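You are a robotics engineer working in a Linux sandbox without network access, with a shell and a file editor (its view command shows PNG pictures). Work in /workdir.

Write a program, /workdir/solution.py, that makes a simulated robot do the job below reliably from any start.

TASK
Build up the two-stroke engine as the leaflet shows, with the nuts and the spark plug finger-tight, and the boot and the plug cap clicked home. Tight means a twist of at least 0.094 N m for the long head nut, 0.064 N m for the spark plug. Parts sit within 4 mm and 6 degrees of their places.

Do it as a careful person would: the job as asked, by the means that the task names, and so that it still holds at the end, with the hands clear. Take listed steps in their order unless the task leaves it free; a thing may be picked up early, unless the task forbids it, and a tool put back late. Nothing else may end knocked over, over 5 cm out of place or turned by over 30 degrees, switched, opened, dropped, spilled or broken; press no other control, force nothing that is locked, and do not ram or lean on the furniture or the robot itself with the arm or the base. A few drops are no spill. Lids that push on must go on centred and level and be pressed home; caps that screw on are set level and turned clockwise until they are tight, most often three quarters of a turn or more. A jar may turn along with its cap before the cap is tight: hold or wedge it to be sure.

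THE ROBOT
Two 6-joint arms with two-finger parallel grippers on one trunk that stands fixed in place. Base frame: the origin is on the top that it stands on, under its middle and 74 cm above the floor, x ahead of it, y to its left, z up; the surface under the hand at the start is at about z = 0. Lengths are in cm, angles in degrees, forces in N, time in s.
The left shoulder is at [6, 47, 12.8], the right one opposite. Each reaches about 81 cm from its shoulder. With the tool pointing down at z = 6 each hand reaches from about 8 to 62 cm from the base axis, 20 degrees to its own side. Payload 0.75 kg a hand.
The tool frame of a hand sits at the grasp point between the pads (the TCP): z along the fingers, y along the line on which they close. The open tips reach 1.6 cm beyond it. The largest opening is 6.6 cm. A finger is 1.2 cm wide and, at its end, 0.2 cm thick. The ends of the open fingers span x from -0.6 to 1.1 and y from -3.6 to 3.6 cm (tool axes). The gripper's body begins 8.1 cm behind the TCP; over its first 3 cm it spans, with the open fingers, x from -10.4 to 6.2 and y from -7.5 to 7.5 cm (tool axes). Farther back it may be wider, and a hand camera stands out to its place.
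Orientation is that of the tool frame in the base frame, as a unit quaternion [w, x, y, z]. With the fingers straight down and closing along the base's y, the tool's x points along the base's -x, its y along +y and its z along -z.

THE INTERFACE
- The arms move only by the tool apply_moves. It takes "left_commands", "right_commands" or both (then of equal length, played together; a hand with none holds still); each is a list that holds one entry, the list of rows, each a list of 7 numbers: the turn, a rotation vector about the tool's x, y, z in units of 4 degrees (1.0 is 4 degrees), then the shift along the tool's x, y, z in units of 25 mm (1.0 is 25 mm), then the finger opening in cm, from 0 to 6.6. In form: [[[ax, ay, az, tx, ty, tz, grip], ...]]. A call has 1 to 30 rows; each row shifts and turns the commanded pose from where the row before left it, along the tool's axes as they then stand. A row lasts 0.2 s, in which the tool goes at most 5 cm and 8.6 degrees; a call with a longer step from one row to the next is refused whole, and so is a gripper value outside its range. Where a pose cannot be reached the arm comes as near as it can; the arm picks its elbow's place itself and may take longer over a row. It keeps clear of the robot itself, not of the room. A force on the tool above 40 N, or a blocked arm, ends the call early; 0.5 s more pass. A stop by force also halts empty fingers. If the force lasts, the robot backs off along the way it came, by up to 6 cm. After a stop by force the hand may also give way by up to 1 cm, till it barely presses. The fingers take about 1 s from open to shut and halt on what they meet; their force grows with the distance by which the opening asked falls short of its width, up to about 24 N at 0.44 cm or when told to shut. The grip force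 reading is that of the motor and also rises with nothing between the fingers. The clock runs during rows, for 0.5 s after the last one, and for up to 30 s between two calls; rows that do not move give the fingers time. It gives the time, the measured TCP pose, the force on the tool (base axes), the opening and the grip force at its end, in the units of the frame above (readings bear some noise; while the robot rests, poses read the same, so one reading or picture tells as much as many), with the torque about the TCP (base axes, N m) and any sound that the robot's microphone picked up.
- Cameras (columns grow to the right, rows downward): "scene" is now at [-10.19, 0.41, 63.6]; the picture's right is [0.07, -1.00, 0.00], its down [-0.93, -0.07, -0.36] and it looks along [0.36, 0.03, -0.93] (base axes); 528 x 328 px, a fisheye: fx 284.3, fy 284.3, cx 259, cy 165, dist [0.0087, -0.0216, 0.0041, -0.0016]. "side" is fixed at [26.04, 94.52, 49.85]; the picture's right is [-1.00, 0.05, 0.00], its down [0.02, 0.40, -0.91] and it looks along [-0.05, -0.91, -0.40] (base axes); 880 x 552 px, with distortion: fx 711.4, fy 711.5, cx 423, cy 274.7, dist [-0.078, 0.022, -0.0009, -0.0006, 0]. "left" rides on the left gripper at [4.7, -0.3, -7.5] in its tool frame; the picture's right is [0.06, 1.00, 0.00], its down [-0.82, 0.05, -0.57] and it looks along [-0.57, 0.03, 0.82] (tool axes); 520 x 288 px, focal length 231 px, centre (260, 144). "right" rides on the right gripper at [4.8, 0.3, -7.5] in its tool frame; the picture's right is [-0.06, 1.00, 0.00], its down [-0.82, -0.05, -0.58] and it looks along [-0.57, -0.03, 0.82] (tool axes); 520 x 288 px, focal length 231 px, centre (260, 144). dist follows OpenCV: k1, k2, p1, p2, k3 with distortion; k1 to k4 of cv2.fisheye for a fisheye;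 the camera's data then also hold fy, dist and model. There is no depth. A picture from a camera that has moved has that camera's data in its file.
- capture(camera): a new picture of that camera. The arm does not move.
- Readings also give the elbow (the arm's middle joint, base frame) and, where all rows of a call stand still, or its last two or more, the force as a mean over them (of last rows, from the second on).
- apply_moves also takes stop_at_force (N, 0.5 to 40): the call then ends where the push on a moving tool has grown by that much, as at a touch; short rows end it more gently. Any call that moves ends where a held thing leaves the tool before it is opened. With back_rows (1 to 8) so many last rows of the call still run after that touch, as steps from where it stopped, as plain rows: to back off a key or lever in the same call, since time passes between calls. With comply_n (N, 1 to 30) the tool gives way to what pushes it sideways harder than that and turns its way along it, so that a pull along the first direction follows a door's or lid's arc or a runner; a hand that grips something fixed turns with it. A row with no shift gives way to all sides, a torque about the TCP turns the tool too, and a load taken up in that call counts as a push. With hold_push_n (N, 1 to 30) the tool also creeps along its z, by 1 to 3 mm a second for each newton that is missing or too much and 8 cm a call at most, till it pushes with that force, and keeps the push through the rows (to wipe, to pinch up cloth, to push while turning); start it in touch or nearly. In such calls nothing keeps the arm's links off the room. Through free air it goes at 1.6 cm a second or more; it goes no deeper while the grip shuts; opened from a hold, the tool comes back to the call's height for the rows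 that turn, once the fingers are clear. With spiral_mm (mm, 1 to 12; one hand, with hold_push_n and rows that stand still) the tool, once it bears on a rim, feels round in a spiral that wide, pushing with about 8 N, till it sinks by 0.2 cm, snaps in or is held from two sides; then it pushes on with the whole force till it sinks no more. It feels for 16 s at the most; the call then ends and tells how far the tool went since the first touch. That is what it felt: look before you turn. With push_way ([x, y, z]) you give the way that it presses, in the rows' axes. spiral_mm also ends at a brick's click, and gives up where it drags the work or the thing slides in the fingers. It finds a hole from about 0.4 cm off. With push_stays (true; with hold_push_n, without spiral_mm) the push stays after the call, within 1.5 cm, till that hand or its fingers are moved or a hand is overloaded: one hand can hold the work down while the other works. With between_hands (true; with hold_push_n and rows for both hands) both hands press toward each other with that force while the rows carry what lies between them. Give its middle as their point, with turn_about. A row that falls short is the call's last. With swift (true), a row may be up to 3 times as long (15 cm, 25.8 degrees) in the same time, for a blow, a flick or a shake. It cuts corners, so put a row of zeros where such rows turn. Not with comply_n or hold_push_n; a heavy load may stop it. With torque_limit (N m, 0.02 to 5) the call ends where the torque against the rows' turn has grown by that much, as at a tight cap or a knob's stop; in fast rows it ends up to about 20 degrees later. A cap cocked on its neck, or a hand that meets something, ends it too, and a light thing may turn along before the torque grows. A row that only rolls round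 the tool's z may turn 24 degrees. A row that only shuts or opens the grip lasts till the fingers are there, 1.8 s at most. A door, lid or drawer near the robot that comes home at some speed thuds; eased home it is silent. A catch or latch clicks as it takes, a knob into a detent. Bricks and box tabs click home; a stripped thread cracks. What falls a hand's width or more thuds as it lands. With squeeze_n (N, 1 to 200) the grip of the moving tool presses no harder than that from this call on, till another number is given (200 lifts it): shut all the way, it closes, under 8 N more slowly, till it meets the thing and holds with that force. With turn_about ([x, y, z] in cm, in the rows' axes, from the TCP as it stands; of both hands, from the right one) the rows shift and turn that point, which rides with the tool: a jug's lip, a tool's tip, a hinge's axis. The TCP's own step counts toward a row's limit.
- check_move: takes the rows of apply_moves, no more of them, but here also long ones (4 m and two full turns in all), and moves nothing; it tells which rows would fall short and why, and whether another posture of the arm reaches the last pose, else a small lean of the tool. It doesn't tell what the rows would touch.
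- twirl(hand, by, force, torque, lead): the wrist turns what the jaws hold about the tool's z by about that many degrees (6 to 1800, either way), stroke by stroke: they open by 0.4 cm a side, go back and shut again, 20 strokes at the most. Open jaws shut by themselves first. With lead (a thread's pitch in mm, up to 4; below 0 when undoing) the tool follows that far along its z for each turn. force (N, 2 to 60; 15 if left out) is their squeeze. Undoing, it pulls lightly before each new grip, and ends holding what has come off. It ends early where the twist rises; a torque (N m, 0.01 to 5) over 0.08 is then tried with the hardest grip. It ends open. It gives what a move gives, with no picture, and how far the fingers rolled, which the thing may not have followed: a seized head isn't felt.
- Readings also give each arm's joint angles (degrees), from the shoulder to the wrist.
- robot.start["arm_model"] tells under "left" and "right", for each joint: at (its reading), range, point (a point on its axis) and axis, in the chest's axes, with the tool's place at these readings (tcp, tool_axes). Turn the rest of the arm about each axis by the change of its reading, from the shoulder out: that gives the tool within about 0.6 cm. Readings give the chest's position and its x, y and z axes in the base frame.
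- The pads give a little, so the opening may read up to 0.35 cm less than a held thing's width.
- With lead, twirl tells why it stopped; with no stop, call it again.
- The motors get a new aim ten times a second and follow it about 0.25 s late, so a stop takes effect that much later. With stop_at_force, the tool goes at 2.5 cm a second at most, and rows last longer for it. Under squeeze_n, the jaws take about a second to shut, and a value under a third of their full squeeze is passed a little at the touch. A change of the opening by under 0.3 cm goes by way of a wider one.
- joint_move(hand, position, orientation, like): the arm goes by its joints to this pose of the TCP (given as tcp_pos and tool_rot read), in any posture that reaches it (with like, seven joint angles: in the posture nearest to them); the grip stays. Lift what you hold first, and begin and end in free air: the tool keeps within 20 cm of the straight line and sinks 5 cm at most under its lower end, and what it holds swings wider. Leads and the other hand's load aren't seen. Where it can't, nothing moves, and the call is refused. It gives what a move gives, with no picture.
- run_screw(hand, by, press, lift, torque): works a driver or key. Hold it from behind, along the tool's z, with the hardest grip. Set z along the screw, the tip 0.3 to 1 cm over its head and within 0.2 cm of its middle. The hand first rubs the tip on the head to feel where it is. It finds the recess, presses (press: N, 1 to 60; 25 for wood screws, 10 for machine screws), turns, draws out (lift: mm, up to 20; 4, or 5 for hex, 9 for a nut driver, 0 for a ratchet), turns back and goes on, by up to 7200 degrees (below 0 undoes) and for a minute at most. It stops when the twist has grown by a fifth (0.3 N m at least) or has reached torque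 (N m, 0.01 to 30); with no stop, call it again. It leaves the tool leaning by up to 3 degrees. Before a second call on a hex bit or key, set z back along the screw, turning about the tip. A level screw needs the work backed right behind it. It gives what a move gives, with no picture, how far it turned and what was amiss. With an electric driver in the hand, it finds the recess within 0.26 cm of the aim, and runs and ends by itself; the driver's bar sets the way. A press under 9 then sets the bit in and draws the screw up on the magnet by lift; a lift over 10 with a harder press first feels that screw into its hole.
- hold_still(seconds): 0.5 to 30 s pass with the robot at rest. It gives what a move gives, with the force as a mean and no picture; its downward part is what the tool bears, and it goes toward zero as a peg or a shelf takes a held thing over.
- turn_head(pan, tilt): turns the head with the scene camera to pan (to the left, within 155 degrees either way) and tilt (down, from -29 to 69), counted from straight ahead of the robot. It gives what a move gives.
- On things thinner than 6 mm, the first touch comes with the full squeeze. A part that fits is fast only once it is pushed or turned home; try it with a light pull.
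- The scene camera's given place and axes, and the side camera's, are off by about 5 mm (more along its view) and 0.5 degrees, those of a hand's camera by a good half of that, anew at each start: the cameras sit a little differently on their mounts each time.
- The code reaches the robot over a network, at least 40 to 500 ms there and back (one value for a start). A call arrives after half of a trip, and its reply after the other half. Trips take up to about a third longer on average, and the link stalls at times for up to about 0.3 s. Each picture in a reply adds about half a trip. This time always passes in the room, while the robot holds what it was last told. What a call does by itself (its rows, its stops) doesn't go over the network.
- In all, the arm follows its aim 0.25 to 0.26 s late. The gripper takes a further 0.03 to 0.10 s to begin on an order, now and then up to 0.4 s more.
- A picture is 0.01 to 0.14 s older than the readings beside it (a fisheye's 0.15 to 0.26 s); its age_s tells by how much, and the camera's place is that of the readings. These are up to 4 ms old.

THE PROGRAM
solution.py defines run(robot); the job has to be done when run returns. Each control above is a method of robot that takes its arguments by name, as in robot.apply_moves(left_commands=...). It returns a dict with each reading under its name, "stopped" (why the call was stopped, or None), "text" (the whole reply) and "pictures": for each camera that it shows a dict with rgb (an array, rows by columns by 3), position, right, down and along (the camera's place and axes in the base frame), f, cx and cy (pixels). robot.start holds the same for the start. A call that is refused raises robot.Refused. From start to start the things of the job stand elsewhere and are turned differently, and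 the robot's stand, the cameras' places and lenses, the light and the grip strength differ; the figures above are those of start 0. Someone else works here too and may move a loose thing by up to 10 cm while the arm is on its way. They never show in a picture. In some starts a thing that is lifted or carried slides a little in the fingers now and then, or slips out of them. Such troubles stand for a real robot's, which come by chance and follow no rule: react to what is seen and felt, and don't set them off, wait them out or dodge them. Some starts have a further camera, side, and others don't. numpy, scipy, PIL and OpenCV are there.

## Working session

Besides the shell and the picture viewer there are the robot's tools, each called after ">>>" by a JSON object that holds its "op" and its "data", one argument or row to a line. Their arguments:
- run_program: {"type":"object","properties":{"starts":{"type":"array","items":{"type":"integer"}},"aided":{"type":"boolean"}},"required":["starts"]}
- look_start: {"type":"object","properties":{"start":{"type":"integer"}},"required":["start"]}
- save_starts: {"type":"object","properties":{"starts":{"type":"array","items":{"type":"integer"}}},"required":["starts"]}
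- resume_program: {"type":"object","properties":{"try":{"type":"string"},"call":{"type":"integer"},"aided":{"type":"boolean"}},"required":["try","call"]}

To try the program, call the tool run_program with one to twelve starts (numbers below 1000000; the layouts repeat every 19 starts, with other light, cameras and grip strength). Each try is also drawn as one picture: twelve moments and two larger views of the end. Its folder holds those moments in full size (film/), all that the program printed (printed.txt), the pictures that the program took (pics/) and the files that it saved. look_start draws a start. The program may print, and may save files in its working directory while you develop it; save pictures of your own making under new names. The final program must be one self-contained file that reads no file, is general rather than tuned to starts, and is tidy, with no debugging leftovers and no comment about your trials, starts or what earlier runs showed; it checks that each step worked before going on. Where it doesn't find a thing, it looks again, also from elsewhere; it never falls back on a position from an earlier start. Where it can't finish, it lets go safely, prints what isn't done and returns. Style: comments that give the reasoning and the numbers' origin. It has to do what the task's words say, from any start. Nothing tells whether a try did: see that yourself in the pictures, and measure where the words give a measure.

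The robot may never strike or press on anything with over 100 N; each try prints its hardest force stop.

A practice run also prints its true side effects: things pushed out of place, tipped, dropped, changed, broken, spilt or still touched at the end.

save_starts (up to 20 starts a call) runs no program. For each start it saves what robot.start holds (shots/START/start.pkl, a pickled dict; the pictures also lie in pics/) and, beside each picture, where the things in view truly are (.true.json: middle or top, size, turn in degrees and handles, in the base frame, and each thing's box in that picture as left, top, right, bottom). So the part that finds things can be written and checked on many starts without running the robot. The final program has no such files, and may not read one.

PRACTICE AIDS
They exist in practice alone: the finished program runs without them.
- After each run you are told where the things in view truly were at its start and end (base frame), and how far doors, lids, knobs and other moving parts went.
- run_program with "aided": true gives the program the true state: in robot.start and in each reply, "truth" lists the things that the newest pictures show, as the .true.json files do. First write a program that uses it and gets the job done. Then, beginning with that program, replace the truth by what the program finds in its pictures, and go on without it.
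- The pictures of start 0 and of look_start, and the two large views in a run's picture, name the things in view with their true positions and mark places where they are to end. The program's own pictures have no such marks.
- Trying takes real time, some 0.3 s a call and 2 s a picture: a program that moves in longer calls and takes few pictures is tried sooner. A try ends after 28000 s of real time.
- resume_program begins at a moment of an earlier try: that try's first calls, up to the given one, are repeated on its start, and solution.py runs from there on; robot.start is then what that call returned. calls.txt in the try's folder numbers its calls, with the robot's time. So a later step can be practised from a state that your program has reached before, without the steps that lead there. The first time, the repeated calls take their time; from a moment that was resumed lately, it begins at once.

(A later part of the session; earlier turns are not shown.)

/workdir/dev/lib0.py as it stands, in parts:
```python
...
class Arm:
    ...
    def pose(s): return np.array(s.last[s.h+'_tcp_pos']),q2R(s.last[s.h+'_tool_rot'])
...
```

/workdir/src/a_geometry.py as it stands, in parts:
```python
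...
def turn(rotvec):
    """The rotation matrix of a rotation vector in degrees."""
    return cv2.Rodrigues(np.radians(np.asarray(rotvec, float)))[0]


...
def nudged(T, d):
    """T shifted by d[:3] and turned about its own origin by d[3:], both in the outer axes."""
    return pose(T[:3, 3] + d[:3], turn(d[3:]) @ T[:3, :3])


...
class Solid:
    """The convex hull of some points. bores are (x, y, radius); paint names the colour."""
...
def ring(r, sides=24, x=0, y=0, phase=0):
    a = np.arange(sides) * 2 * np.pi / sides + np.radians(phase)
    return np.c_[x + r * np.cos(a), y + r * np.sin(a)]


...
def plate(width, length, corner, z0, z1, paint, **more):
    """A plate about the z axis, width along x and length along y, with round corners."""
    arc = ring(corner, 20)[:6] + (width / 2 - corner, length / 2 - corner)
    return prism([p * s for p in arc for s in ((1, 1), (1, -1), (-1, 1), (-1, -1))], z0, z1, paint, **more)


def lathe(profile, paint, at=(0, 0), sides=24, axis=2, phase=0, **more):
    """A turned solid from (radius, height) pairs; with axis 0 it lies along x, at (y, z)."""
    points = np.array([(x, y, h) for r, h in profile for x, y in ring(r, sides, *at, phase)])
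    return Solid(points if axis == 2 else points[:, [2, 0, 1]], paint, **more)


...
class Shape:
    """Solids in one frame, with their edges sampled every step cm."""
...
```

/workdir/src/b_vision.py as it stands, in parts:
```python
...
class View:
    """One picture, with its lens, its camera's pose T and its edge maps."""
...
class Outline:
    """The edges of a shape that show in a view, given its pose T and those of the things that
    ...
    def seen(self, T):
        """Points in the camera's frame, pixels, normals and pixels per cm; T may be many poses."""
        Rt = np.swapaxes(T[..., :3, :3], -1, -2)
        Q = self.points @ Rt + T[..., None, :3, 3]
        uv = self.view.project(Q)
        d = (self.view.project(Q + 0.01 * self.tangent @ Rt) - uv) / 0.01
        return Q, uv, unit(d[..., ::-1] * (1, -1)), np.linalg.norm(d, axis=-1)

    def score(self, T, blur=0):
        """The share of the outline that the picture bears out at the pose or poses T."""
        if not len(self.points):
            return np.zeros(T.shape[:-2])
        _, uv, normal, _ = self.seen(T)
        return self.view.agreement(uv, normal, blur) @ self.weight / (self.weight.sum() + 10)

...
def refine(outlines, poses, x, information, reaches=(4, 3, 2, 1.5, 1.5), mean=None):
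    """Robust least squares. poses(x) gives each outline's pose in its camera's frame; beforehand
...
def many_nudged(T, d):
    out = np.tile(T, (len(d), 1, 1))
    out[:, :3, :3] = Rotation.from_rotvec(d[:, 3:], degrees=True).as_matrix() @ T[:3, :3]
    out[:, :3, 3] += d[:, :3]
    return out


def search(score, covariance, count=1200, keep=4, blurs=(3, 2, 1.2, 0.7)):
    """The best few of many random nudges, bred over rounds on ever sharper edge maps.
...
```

View /workdir/dev/v.png

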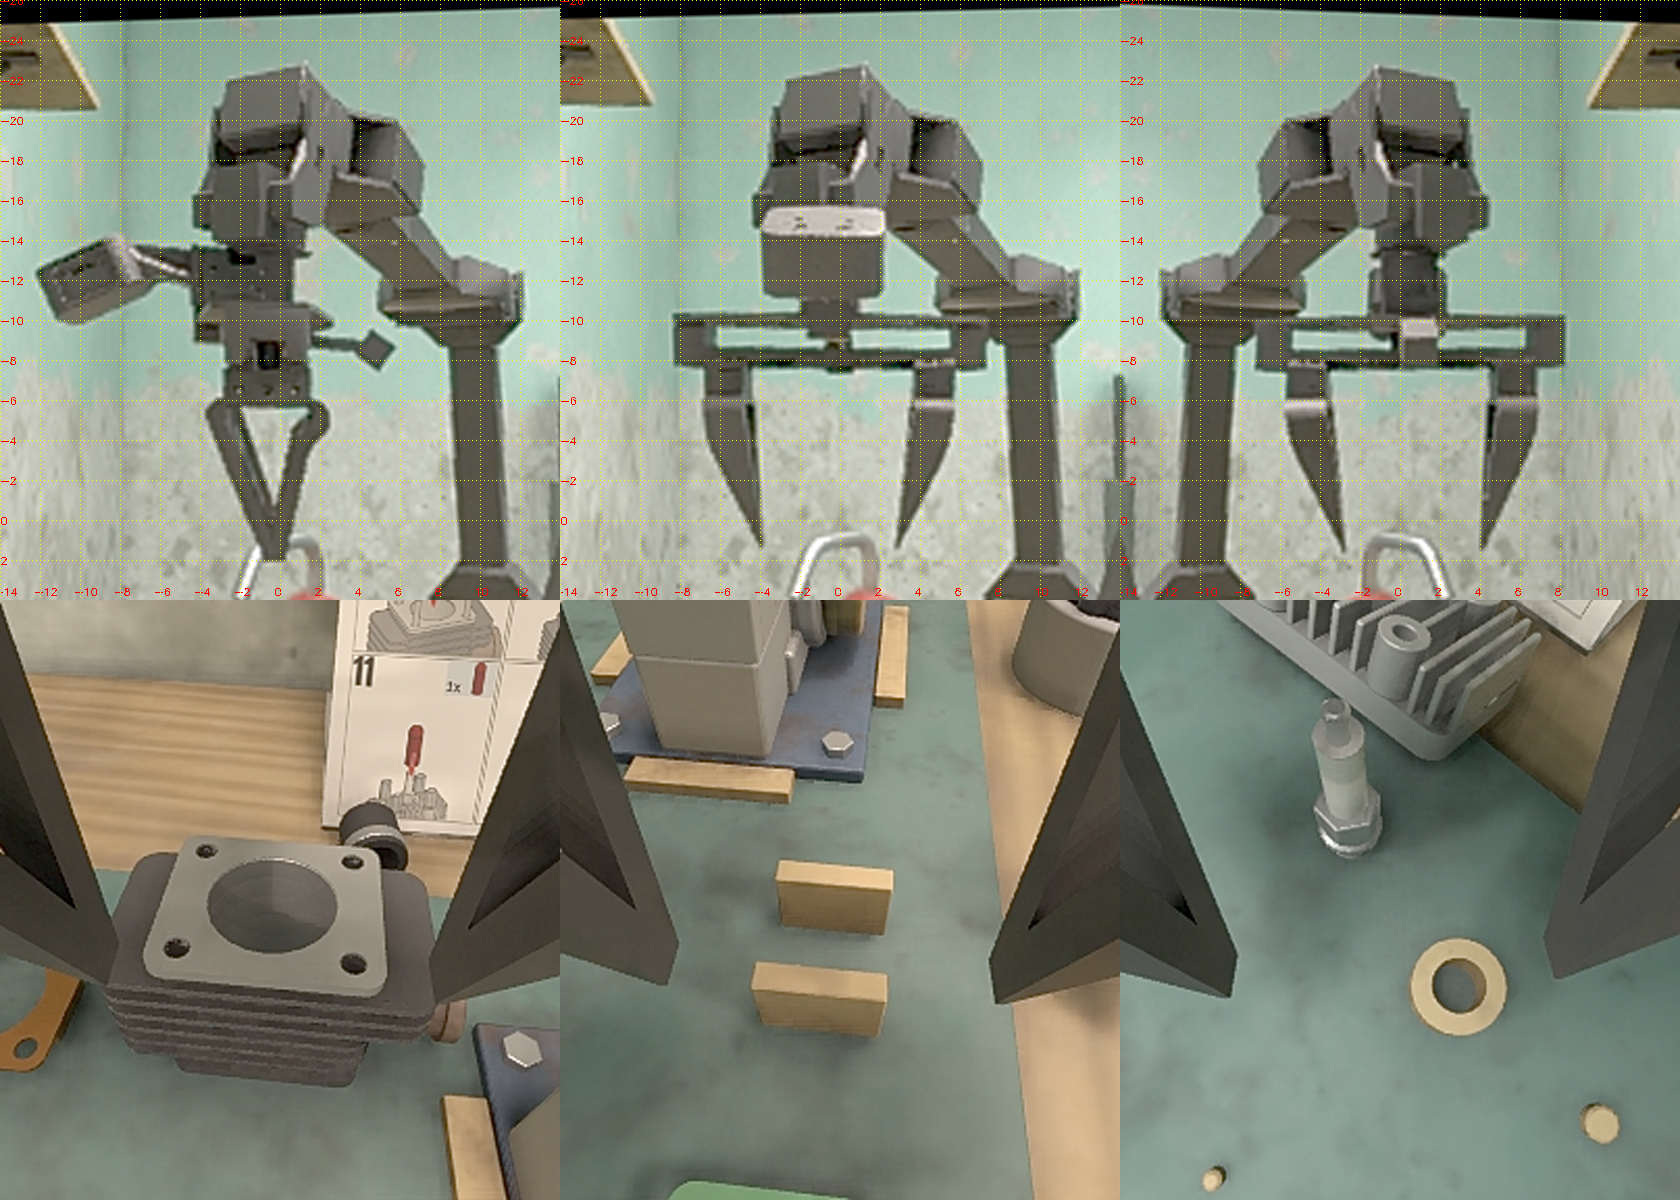

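View /workdir/dev/v1.png

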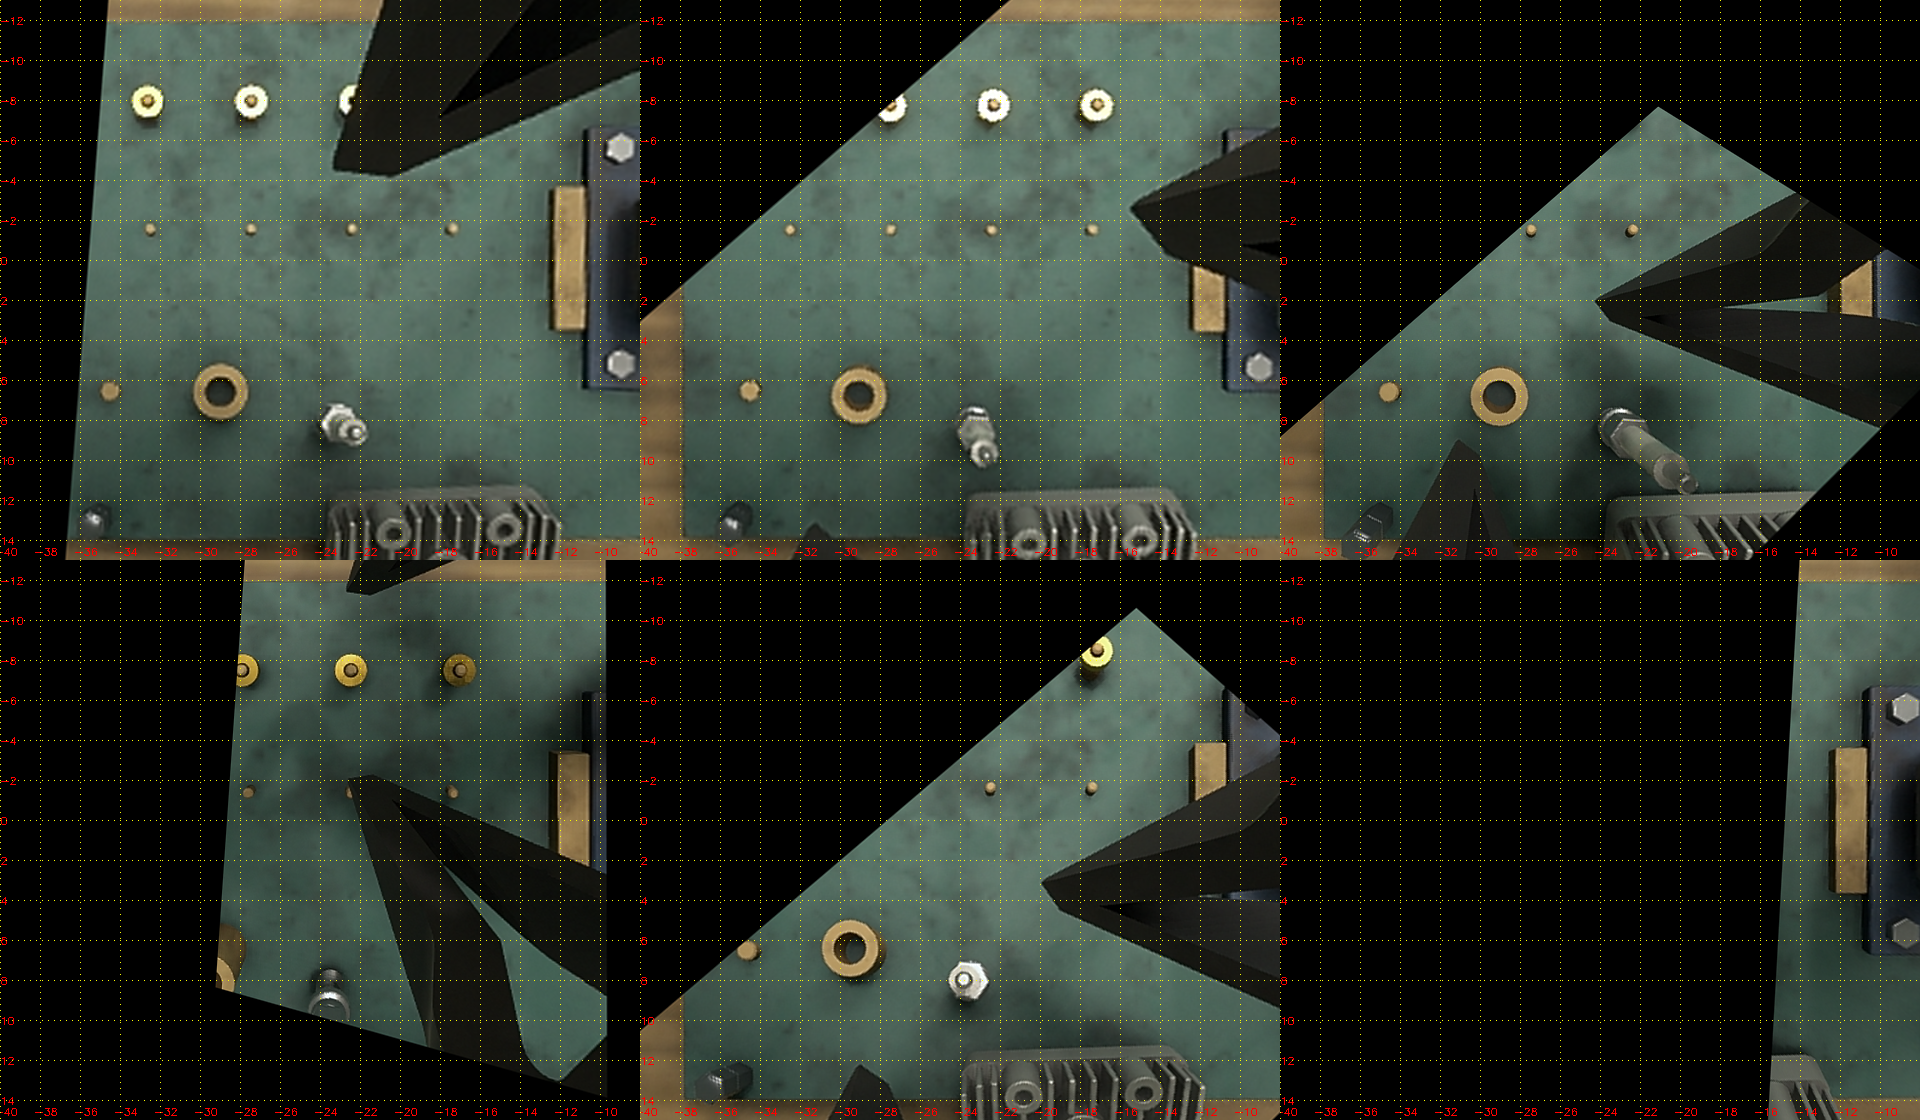

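```bash
cd /workdir; cat > src/c_things.py <<'E'


# ======================================================================================
# The things, measured from close pictures. A part's frame has its origin under its middle and
# the base frame's axes when the part sits in its place; the engine's is on the table under the bore.
# ======================================================================================

STUDS = [(2.1, 2.5), (-2.1, -2.5), (2.1, -2.5), (-2.1, 2.5)]    # crosswise, the order for the nuts
MAT_LOW, MAT_HIGH = np.array([-12, -38, 0]), np.array([14, 38, 0.9])
DECK, STUD_TOP, INLET = 11.2, 22.05, (0, 8.4, 8.57)


def crankcase():
    case = dict(paint="grey", axis=0, sides=32)
    solids = [box(-6.5, 6.5, -11, 11, 0.9, 1.58, "blue"), box(-2.94, 2.94, -3.5, 3.5, 8, DECK, "grey"),
              rod(4.44, -3.55, 3.55, at=(0, 6.16), **case), rod(3.82, -5.52, -3.68, at=(0, 6.16), **case),
              rod(2.86, -3.2, 3.2, at=(-7.18, 4.96), **case), rod(1.91, 12.37, 15.9, "grey", sides=32),
              rod(2.07, DECK - 0.1, DECK + 0.01, "grey", sides=32),
              rod(0.8, DECK, 12.4, "grey", edged=False), rod(1.2, 3.5, 5.6, at=(0, 6.16), edged=False, **case)]
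    # The inlet block is four walls round the pocket's floor.
    solids += [box(x0, x1, y0, y1, 1.58, top, "grey") for x0, x1, y0, y1, top in (
        (-2.36, 2.36, 3, 7.08, INLET[2]), (-2.36, 2.36, 9.73, 10.77, INLET[2]), (-1.53, 1.53, 7.08, 9.73, 5.9),
        (-2.36, -1.53, 7.08, 9.73, INLET[2]), (1.53, 2.36, 7.08, 9.73, INLET[2]))]
    solids += [rod(0.28, DECK, STUD_TOP, "grey", at, sides=16) for at in STUDS]
    solids += [rod(0.64, 1.58, 2.07, "grey", (x, y), sides=12) for x in (-5.2, 5.2) for y in (-9.7, 9.7)]
    return Shape(solids, 0.2)


def bench():
    """The mat, and on it the crankcase's stops and the wooden holders and pegs."""
    solids = [box(*np.c_[MAT_LOW, MAT_HIGH].flat, "mat"), rod(1.3, 0.9, 2.3, "wood", (6.5, -29), bores=[(6.5, -29, 0.7)]),
              rod(0.45, 0.9, 1.4, "wood", (6.5, -34.5), sides=12)]
    for s in (-1, 1):
        solids += [box(6.62 * s, 8.07 * s, -5, 5, 0.9, 1.55, "wood"), box(-3.5, 3.5, 11.13 * s, 12.6 * s, 0.9, 1.55, "wood"),
                   box(-7.7, -4.3, 20.5 + 1.45 * s, 20.5 + 2.15 * s, 0.9, 3.4, "wood")]
    for y in (-17.5, -22.5, -27.5, -32.5):
        solids += [rod(r, 0.9, top, "wood", (x, y), sides=12) for r, top, x in ((0.5, 1.8, -7.5), (0.24, 2.2, -7.5), (0.22, 1.4, -1.5))]
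    return Shape(solids, 0.3)


def holes(bore, stud):
    return [(0, 0, bore)] + [(x, y, stud) for x, y in STUDS]


def barrel():
    def stub(r, y0, y1):
        return Solid([(x, y, z) for x, z in ring(r, 24, 0, 2.03) for y in (y0, y1)], "grey")
    solids = [plate(5.8, 6.8, 0.6, 6.2, 6.6, "grey", bores=holes(2.02, 0.36)), plate(5.8, 6.8, 0.6, 0, 0.6, "grey"),
              stub(1.29, -3, -6.23), stub(1.53, -6.23, -6.8)]
    for i in range(6):
        fin = plate(5.8, 10.4, 0.9, 5.38 - 0.84 * i, 5.68 - 0.84 * i, "grey")
        # The three lower fins stop short of the exhaust stub.
        solids.append(fin if i < 3 else Solid(fin.points + np.outer(fin.points[:, 1] < 0, 1.8 * Y), "grey"))
    return Shape(solids + [box(-2.4, 2.4, -2.9, 2.9, 0.3, 6.15, "grey", edged=False)], 0.2)


def head():
    bores = holes(0.72, 0.37)
    solids = [plate(5.75, 10.35, 0.75, 0, 1.1, "grey"), rod(1.14, 1.1, 2.8, "grey", bores=bores[:1])]
    solids += [rod(0.8, 1.1, 2.8, "grey", bore[:2], bores=[bore]) for bore in bores[1:]]
    fins = [(-2.72, 2.72, y) for y in (1.35, 3.69, 4.34, 4.98)] + [(-1.4, 1.4, 2.5), (0.9, 2.72, 0.45), (-2.72, -0.9, 0.45)]
    return Shape(solids + [box(x0, x1, s * y - 0.12, s * y + 0.12, 1.1, 2.7, "grey") for x0, x1, y in fins for s in (-1, 1)], 0.2)


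def reed():
    wedge = [(1.37 * x, half * y, z) for x in (-1, 1) for y in (-1, 1) for half, z in ((1.12, 2.47), (1.12, 1.72), (0.2, 0))]
    return Shape([box(-2.17, 2.17, -2.24, 2.24, 2.47, 3.52, "blue"), Solid(wedge, "blue"),
                  lathe([(1.03, 3.52), (1.03, 4.6), (0.83, 4.8)], "blue")], 0.15)


def boot():
    return Shape([rod(1.6, 0, 3.2, "grey", bores=[(0, 0, 1.15)]), rod(1.68, 0.38, 1.12, "grey", bores=[(0, 0, 1.6)])], 0.15)


def plug():
    return Shape([rod(0.62, 0, 1.1, "grey"), rod(0.94, 1.1, 1.35, "grey"), rod(0.76, 1.35, 1.6, "grey"),
                  rod(0.91, 1.6, 2.7, "grey", sides=6), rod(0.54, 2.7, 5.72, "grey"), rod(0.26, 5.72, 6.65, "grey", sides=16)], 0.1)


def cap():
    dome = [(0.92 * np.cos(a), 4.35 + np.sin(a)) for a in np.radians([0, 25, 50, 75])]
    return Shape([lathe([(0.92, 0)] + dome, "red")], 0.1)


def finger(side):
    """A finger in the tool's frame with the jaws shut. Its pad toes in by 6 degrees, so that the
    tip pinches first. Only the long edges near the tip are sharp enough to fit."""
    def section(z):
        return [(x, side * y, z) for x in (-0.11 - 0.36 * (1.6 - z), 0.87 + 0.197 * (1.6 - z))
                for y in (-0.018 + 0.1007 * (1.6 - z), 0.15 + 0.4515 * (1.6 - z))]
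    shape = Shape([Solid(section(1.6) + section(-3.2), "grey"),
                   box(-2.6, 2.65, 0.4 * side, 2.9 * side, -6.2, -4.2, "grey", edged=False),
                   Solid(section(-3.1) + section(-4.5), "grey", edged=False)], 0.1)
    x, y, z = np.abs(shape.edge[:, 0] - 0.38), np.abs(shape.edge[:, 1]), shape.edge[:, 2]
    outer = y > 0.1 + 0.3 * (1.6 - z)
    shape.length = shape.length * (z > -2.2) * ((z > 1.55) | (x > 0.4) & (outer == (shape.edge[:, 0] > 0.38)))
    return shape


CRANKCASE, BENCH, FINGERS = crankcase(), bench(), {side: finger(side) for side in (-1, 1)}
SHAPES = {"reed block": reed(), "boot": boot(), "barrel": barrel(), "head": head(), "spark plug": plug(), "plug cap": cap(),
          "green gasket": Shape([plate(5.8, 7.0, 0.6, 0, 0.16, "green", bores=holes(2.12, 0.41))], 0.15),
          "copper gasket": Shape([plate(5.8, 6.6, 0.6, 0, 0.16, "copper", bores=holes(2.12, 0.41))], 0.15),
          "washer": Shape([rod(0.745, 0, 0.28, "brass", sides=32, bores=[(0, 0, 0.34)])], 0.08),
          "nut": Shape([rod(0.745, 0, 2.2, "grey", sides=6)], 0.08)}
E
cat > dev/dv.py <<'E'
import sys,pickle,time,json,glob
for f in sorted(glob.glob('src/[a-z]_*.py')): exec(compile(open(f).read(),f,'exec'))
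np.set_printoptions(suppress=True,linewidth=200,precision=2)
def q2R(q): return Rotation.from_quat([q[1],q[2],q[3],q[0]]).as_matrix()
def draw(view,items,sc=1.8,crop=None,gam=.75,tag=''):
    im=(255*(view.rgb[:,:,::-1]/255.)**gam).astype(np.uint8); x0=y0=0
    if crop: x0,y0,x1,y1=crop; im=im[y0:y1,x0:x1]
    im=cv2.resize(im,None,fx=sc,fy=sc,interpolation=cv2.INTER_CUBIC)
    for j,(sh,T) in enumerate(items):
        o=Outline(view,sh,T,items[:j]+items[j+1:],limit=5000)
        for u,v in ((o.seen(T)[1]-(x0,y0)+.5)*sc-.5)[o.weight>0]:
            u,v=int(round(u)),int(round(v))
            if 0<=u and 0<=v: im[v:v+1,u:u+2]=[(255,0,255),(0,255,255),(255,255,0),(0,0,255)][j%4]
    cv2.putText(im,tag,(5,16),0,.5,(0,255,255),1)
    return im
def sheet(ims,cols,f='dev/v.png'):
    ims=list(ims)
    while len(ims)%cols: ims.append(ims[0]*0)
    cv2.imwrite(f,np.vstack([np.hstack(ims[i:i+cols]) for i in range(0,len(ims),cols)]))
class Par(dict): pass
E
cat > dev/t.py <<'E'
exec(open('dev/dv.py').read())
cams,B,P=pickle.load(open('dev/ba0.pkl','rb')); Ms=pickle.load(open('dev/fing.pkl','rb'))[0]
L=pickle.load(open('runs/004_start0/log.pkl','rb')); ims=[]; E=pose((19.5,1.5,0))
nm=dict(green='green gasket',copper='copper gasket',plug='spark plug',cap='plug cap',reed='reed block',w0='washer',w1='washer',w2='washer',w3='washer',nut0='nut',nut1='nut',nut2='nut',nut3='nut')
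for i in (15,7,8,54,52,17):
    v=View(L[i]['pic']); C=inv(cams[i]); h=L[i]['hand']
    items=[(CRANKCASE,C@E),(BENCH,C@E)]+[(SHAPES[nm.get(k,k)],C@T@(pose((0,0,3.2),turn(180*X)) if k=='boot' else np.eye(4))) for k,T in B.items() if k not in('crank','bench')]+[(FINGERS[s],inv(Ms[0,h])@pose((0,s*3.3,0))) for s in(-1,1)]
    ims.append(draw(v,items,1.9))
sheet(ims,2)
E
python dev/t.py
```

```text
(no output)
```

View /workdir/dev/v.png

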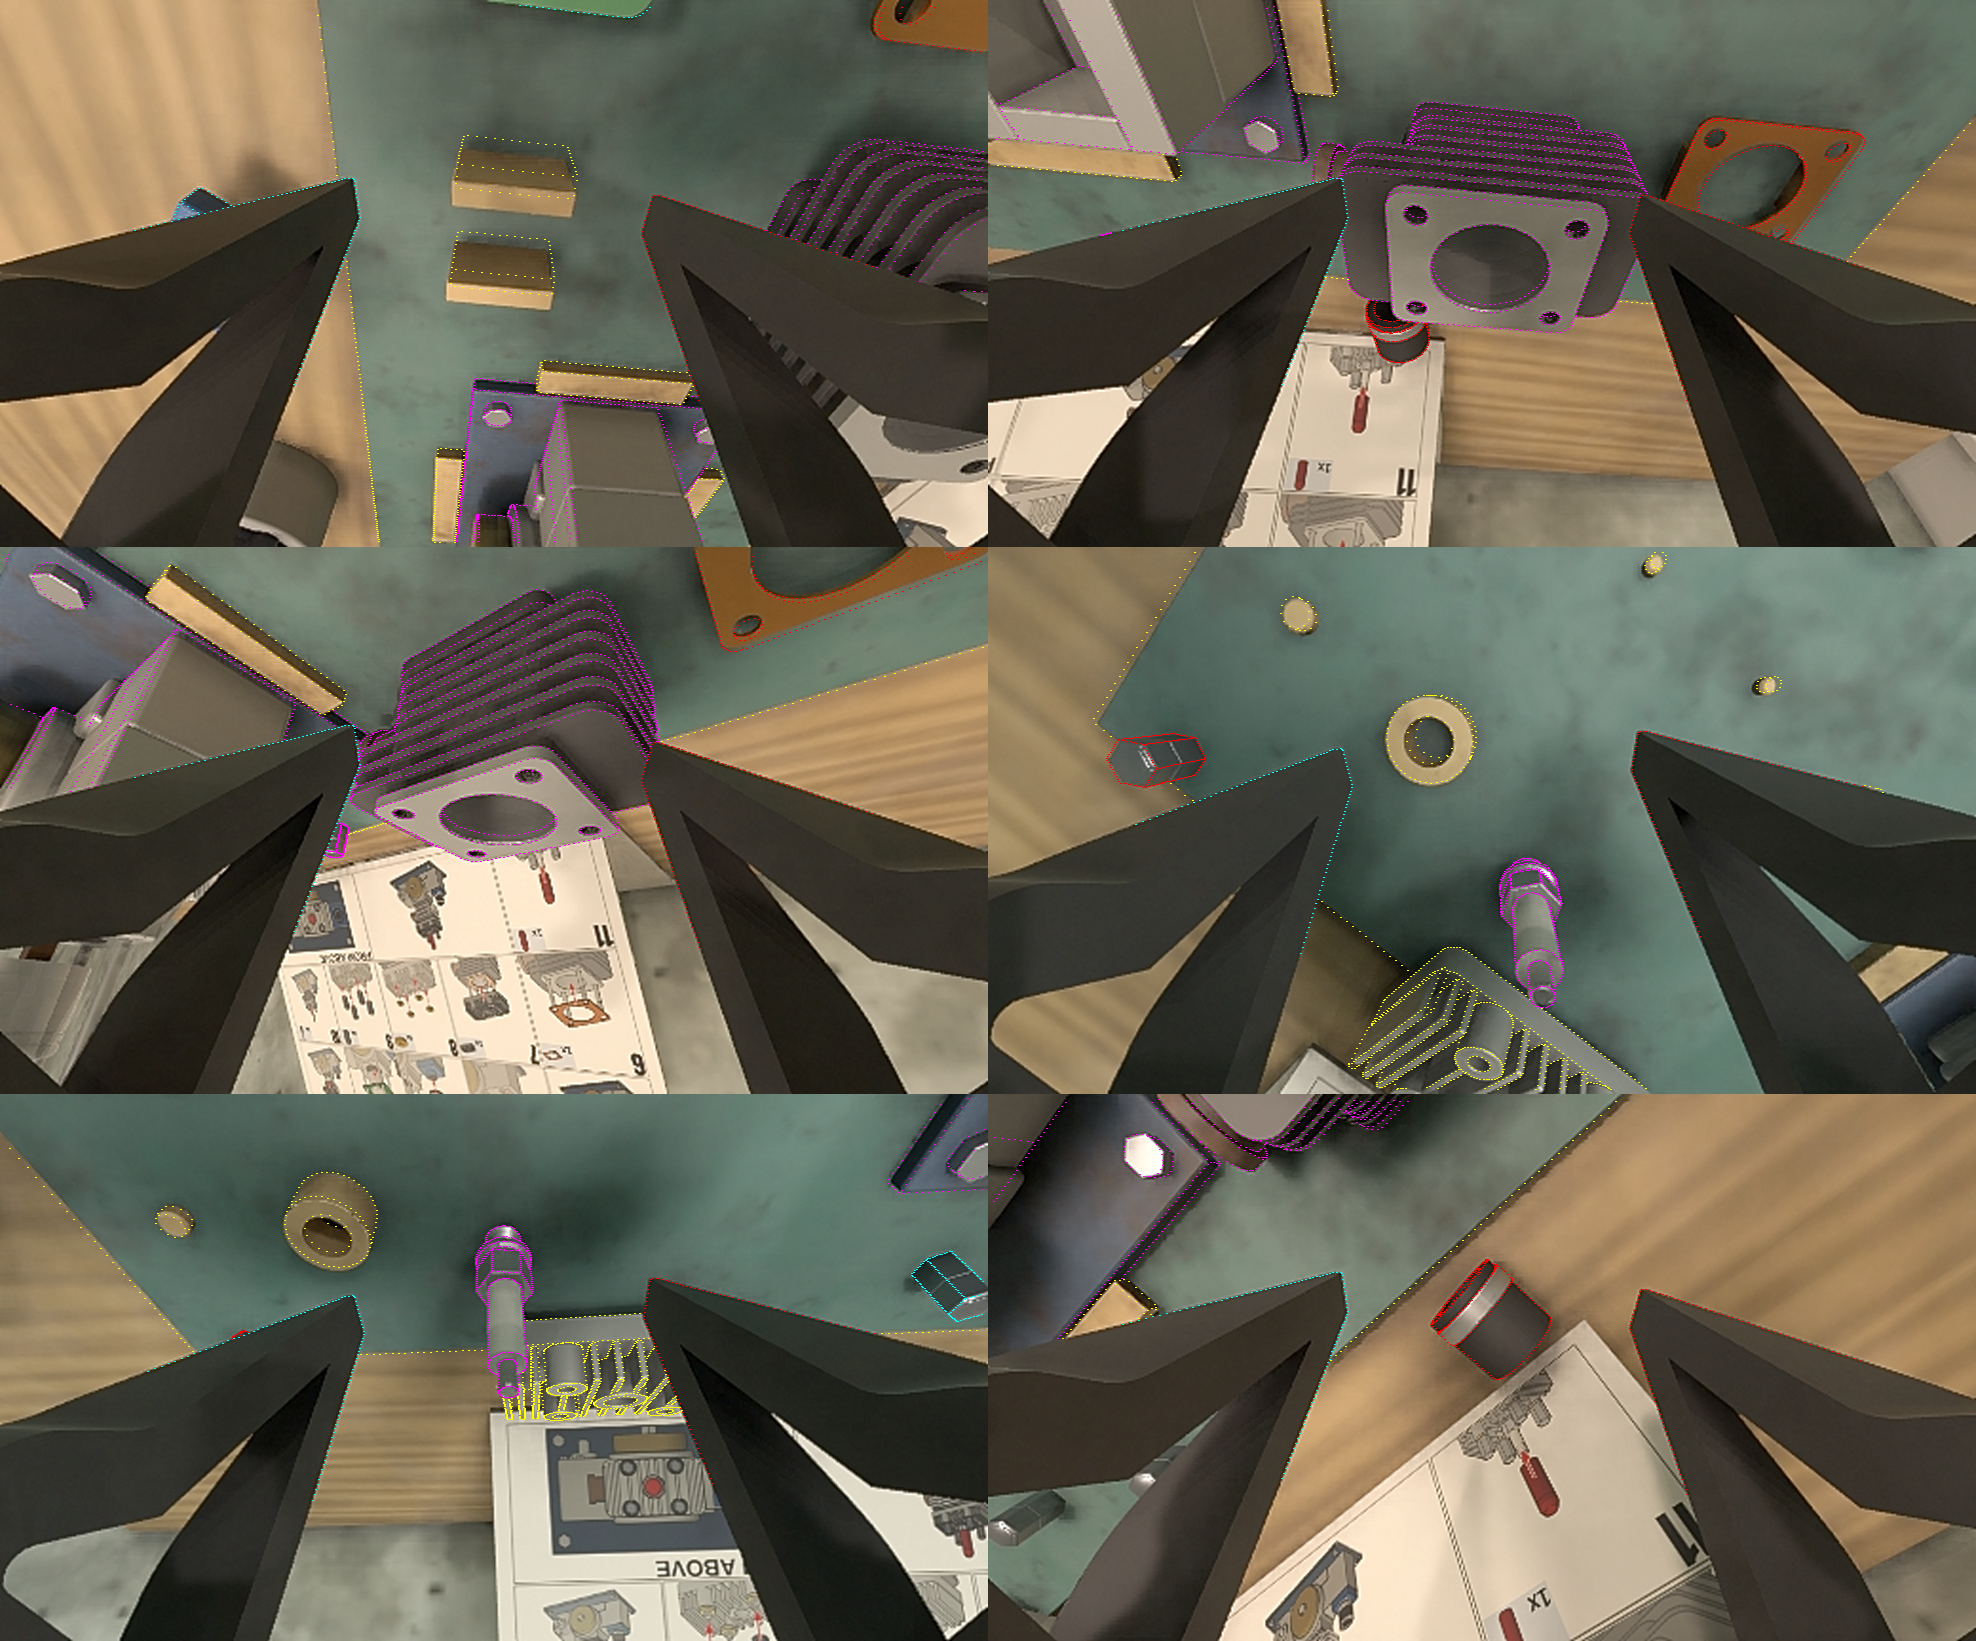

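```bash
cd /workdir; sed -i 's/20.5 + 1.45 \* s, 20.5 + 2.15 \* s, 0.9, 3.4/20 + 1.5 * s, 20 + 2.1 * s, 0.9, 3.4/; s/rod(0.45, 0.9, 1.4, "wood"/rod(0.45, 0.9, 1.25, "wood"/; s/(0.22, 1.4, -1.5)/(0.22, 1.25, -1.5)/' src/c_things.py
cat > dev/t.py <<'E'
exec(open('dev/dv.py').read())
def leaflet(x0=19.5,y0=-25.5,y1=18,L=30.5,a=52):
    d=np.array([np.cos(np.radians(a)),0,np.sin(np.radians(a))]); n=np.array([d[2],0,-d[0]])
    return Shape([Solid([np.array([x0,y,0.1])+d*l+n*t for y in(y0,y1) for l in(0,L) for t in(0,.15)],'grey')],.4)
LF=leaflet(); ims=[]
for n in (0,1,2,3,4,5,6,8,10,12,14,17):
    s=pickle.load(open(f'shots/{n}/start.pkl','rb')); T=[]
    for f in glob.glob(f'shots/{n}/pics/*.true.json'): T+=json.load(open(f))['things']
    c=[t for t in T if t['name']=='crankcase'][0]['centre']; E=pose((c[0],c[1],0))
    v=View(s['pictures']['scene']); C=inv(v.T)@E
    O=[Outline(v,sh,C,[(o,C) for o in(CRANKCASE,BENCH) if o is not sh]) for sh in(CRANKCASE,BENCH)]
    ps=lambda d:inv(nudged(v.T,d))@E
    d=search(lambda d,b:sum(o.score(np.linalg.inv(many_nudged(v.T,d))@E,b) for o in O),np.diag([.5]*6)**2)[0]
    d,H=refine(O,lambda d:[ps(d)]*2,d,np.eye(6)/.25); C=ps(d)
    print(n,c,s['head pan, tilt'] if 'head pan, tilt' in s else '',d,[float(o.score(C).round(2)) for o in O])
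    ims.append(draw(v,[(CRANKCASE,C),(BENCH,C),(LF,C)],1.25,tag=str(n)))
sheet(ims,3); print(s.keys())
E
python dev/t.py
```

```text
0 [19.5, 1.5, 11.5] [4.1, 68.8] [-0.35 -0.26  1.28 -0.13 -0.1   0.09] [0.49, 0.64]Traceback (most recent call last):
  File "/workdir/dev/t.py", line 9, in <module>
    c=[t for t in T if t['name']=='crankcase'][0]['centre']; E=pose((c[0],c[1],0))
      ~~~~~~~~~~~~~~~~~~~~~~~~~~~~~~~~~~~~~~~~^^^
IndexError: list index out of range
```

View /workdir/dev/v.png

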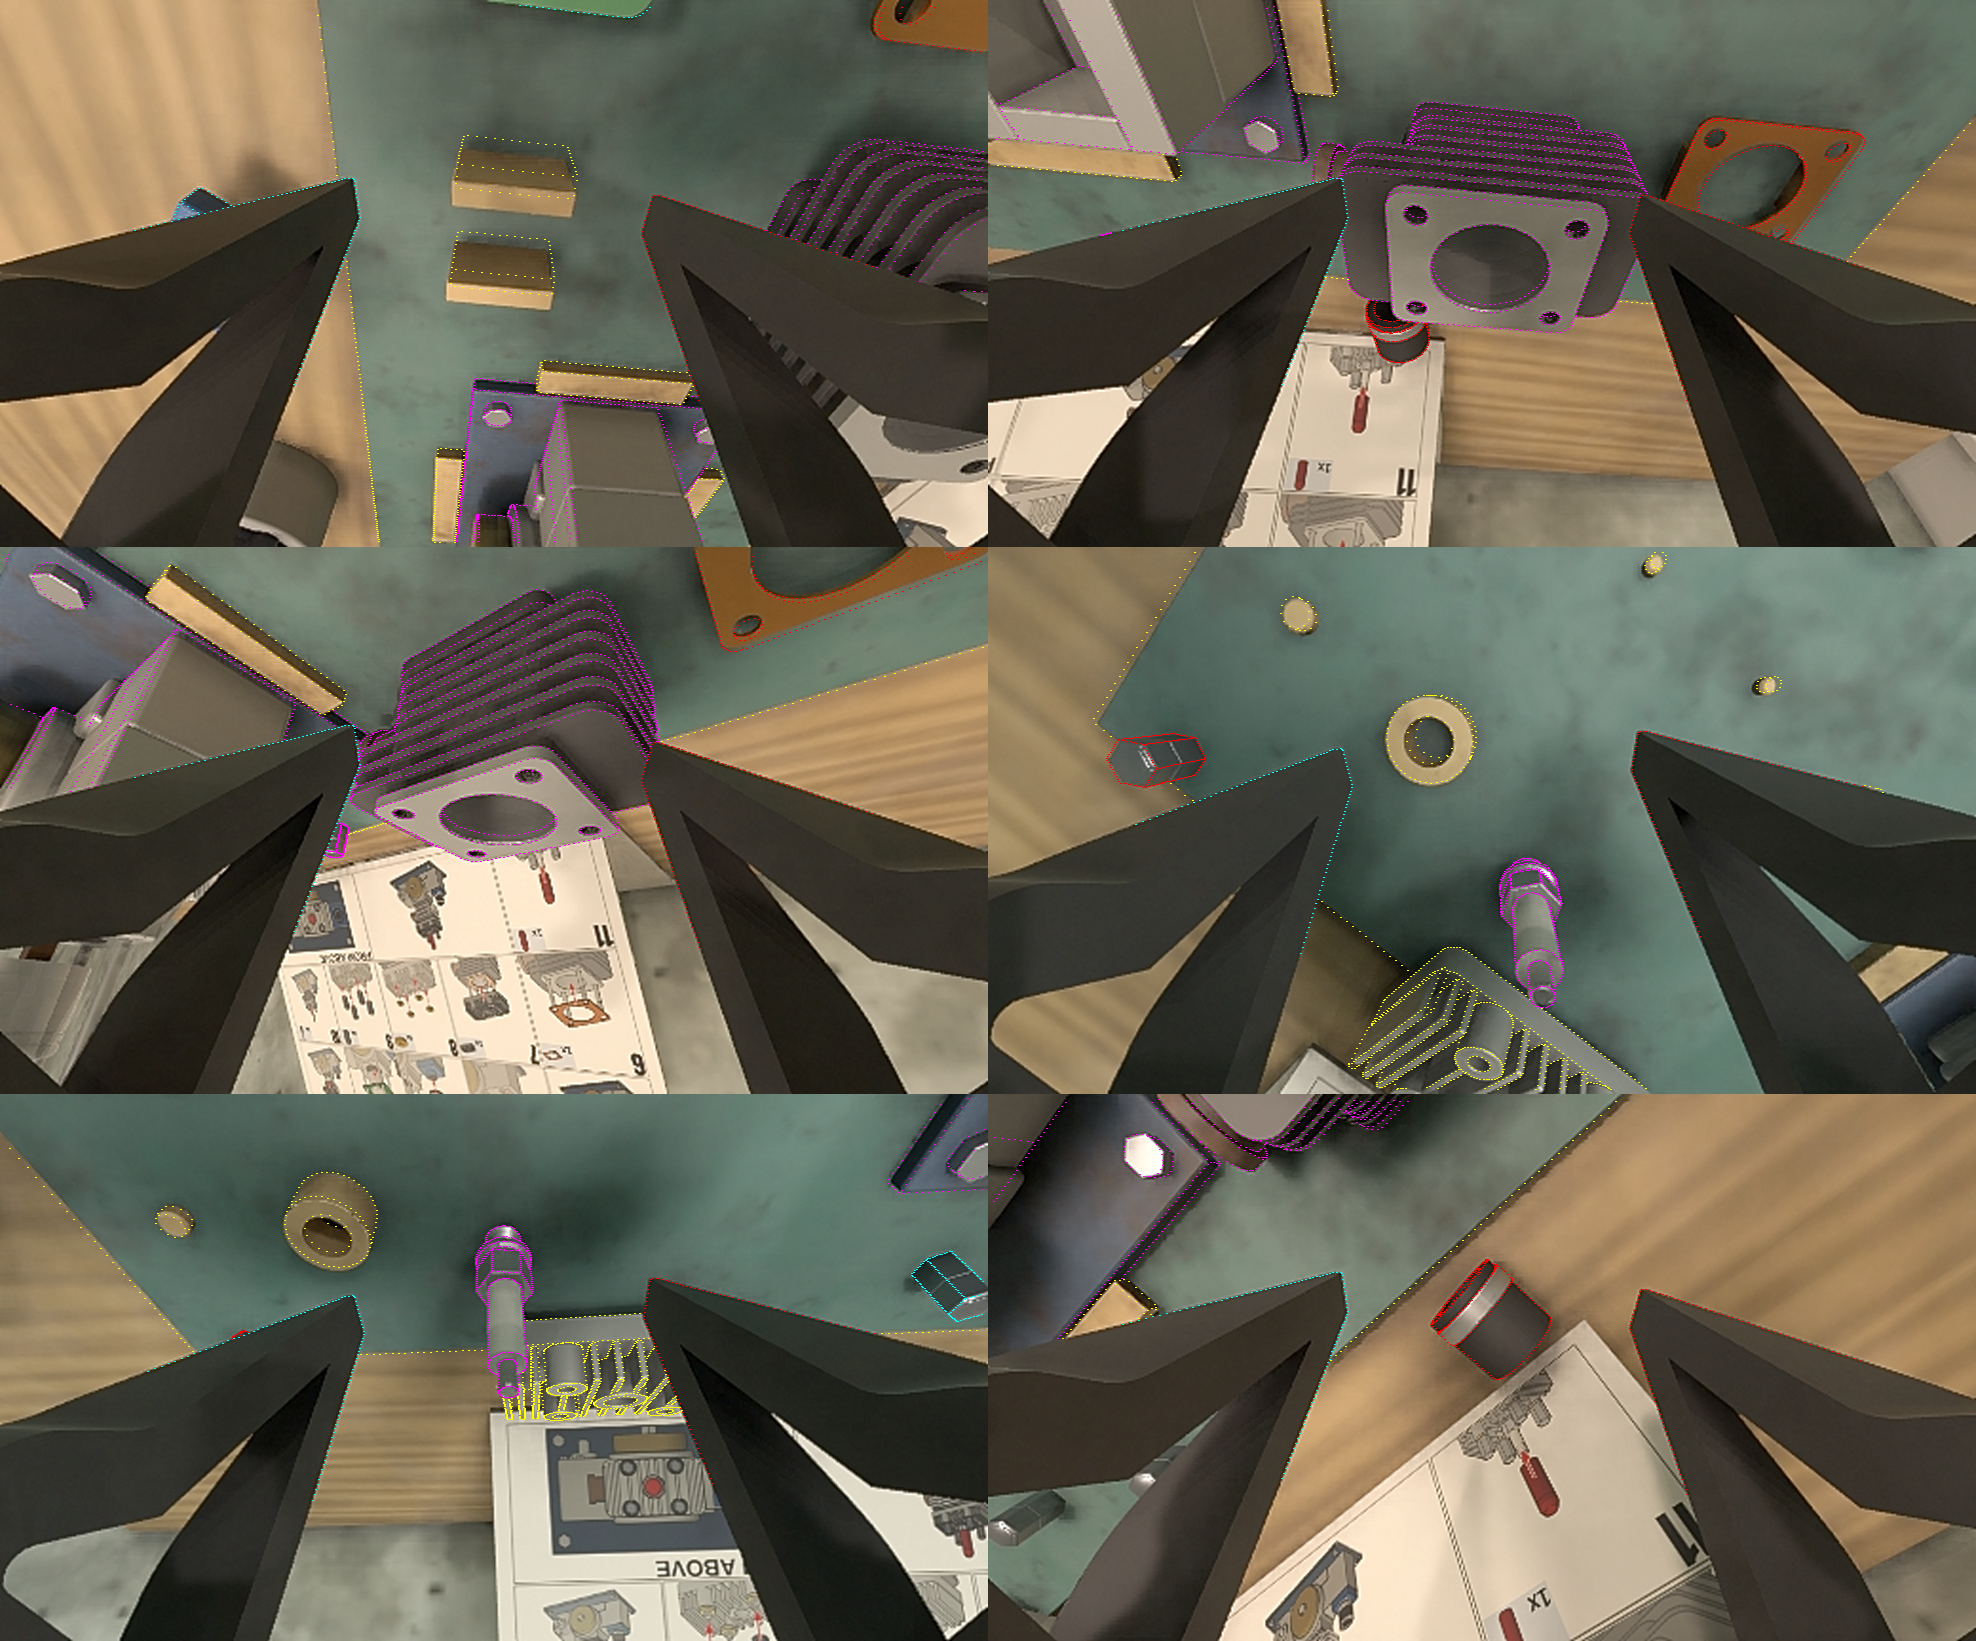

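```bash
cd /workdir; cat >> dev/dv.py <<'E'
def truth_of(n):
    T={}
    for f in glob.glob(f'shots/{n}/pics/*.true.json'):
        for t in json.load(open(f))['things']: T[t['name'],tuple(t['centre'])]=t
    return list(T.values())
def engine_of(T):
    for k,d in(('crankcase',(0,0)),('green',(6,-30)),('copper',(-5.5,-30))):
        for t in T:
            if t['name'].startswith(k): return pose((t['centre'][0]+d[0],t['centre'][1]+d[1],0))
E
python - <<'E'
s=open('/workdir/dev/t.py').read()
s=s.replace("c=[t for t in T if t['name']=='crankcase'][0]['centre']; E=pose((c[0],c[1],0))","E=engine_of(T); c=E[:2,3]")
open('/workdir/dev/t.py','w').write(s)
E
python dev/t.py
```

```text
0 [19.5  1.5] [4.1, 68.8] [-0.35 -0.26  1.28 -0.13 -0.1   0.09] [0.49, 0.64]
1 [29.5  1.5] [5.9, 66.0] [-0.15  0.26 -0.15  0.17  0.01  0.29] [0.45, 0.67]
2 [19.5  1.5] [-5.5, 65.0] [-0.43  0.18 -0.52  0.29  0.32 -0.25] [0.52, 0.66]
3 [34.5 -3.5] [12.7, 49.7] [-0.26  0.24 -0.1   0.15  0.08 -0.12] [0.48, 0.66]
4 [29.5  6.5] [-10.3, 48.4] [ 0.13 -0.54 -0.58  0.04  0.11 -0.29] [0.47, 0.67]
5 [29.5  6.5] [0.7, 59.8] [ 0.21  0.38 -0.49  0.07 -0.11 -0.26] [0.5, 0.69]
6 [34.5  6.5] [13.2, 67.0] [-0.93  0.14  0.54  0.2   0.17 -0.3 ] [0.49, 0.7]
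8 [34.5  6.5] [18.2, 68.8] [ 0.03  0.29 -1.    0.07  0.32  0.18] [0.48, 0.73]
10 [29.5  1.5] [14.2, 68.8] [ 0.55 -0.49  0.14 -0.1  -0.61  0.06] [0.46, 0.66]
12 [29.5  1.5] [-8.9, 45.9] [-0.15 -0.33  0.09 -0.02 -0.21 -0.13] [0.49, 0.7]
14 [34.5  6.5] [12.2, 63.2] [-0.15 -0.5  -0.1  -0.21 -0.31 -0.13] [0.47, 0.69]
17 [34.5 -3.5] [-19.2, 54.4] [-0.56 -0.23  0.39  0.34 -0.42  0.23] [0.46, 0.67]
dict_keys(['stopped', 'text', 'clock', 'left_tcp_pos', 'left_tool_rot', 'left_wrist_force', 'left_ft_torque', 'left_grip_width', 'left_grasp_force', 'left_joint angles', 'left_elbow', 'right_tcp_pos', 'right_tool_rot', 'right_wrist_force', 'right_ft_torque', 'right_grip_width', 'right_grasp_force', 'right_joint angles', 'right_elbow', 'chest position', 'chest axes', 'head pan, tilt', 'pictures', 'arm_model'])
```

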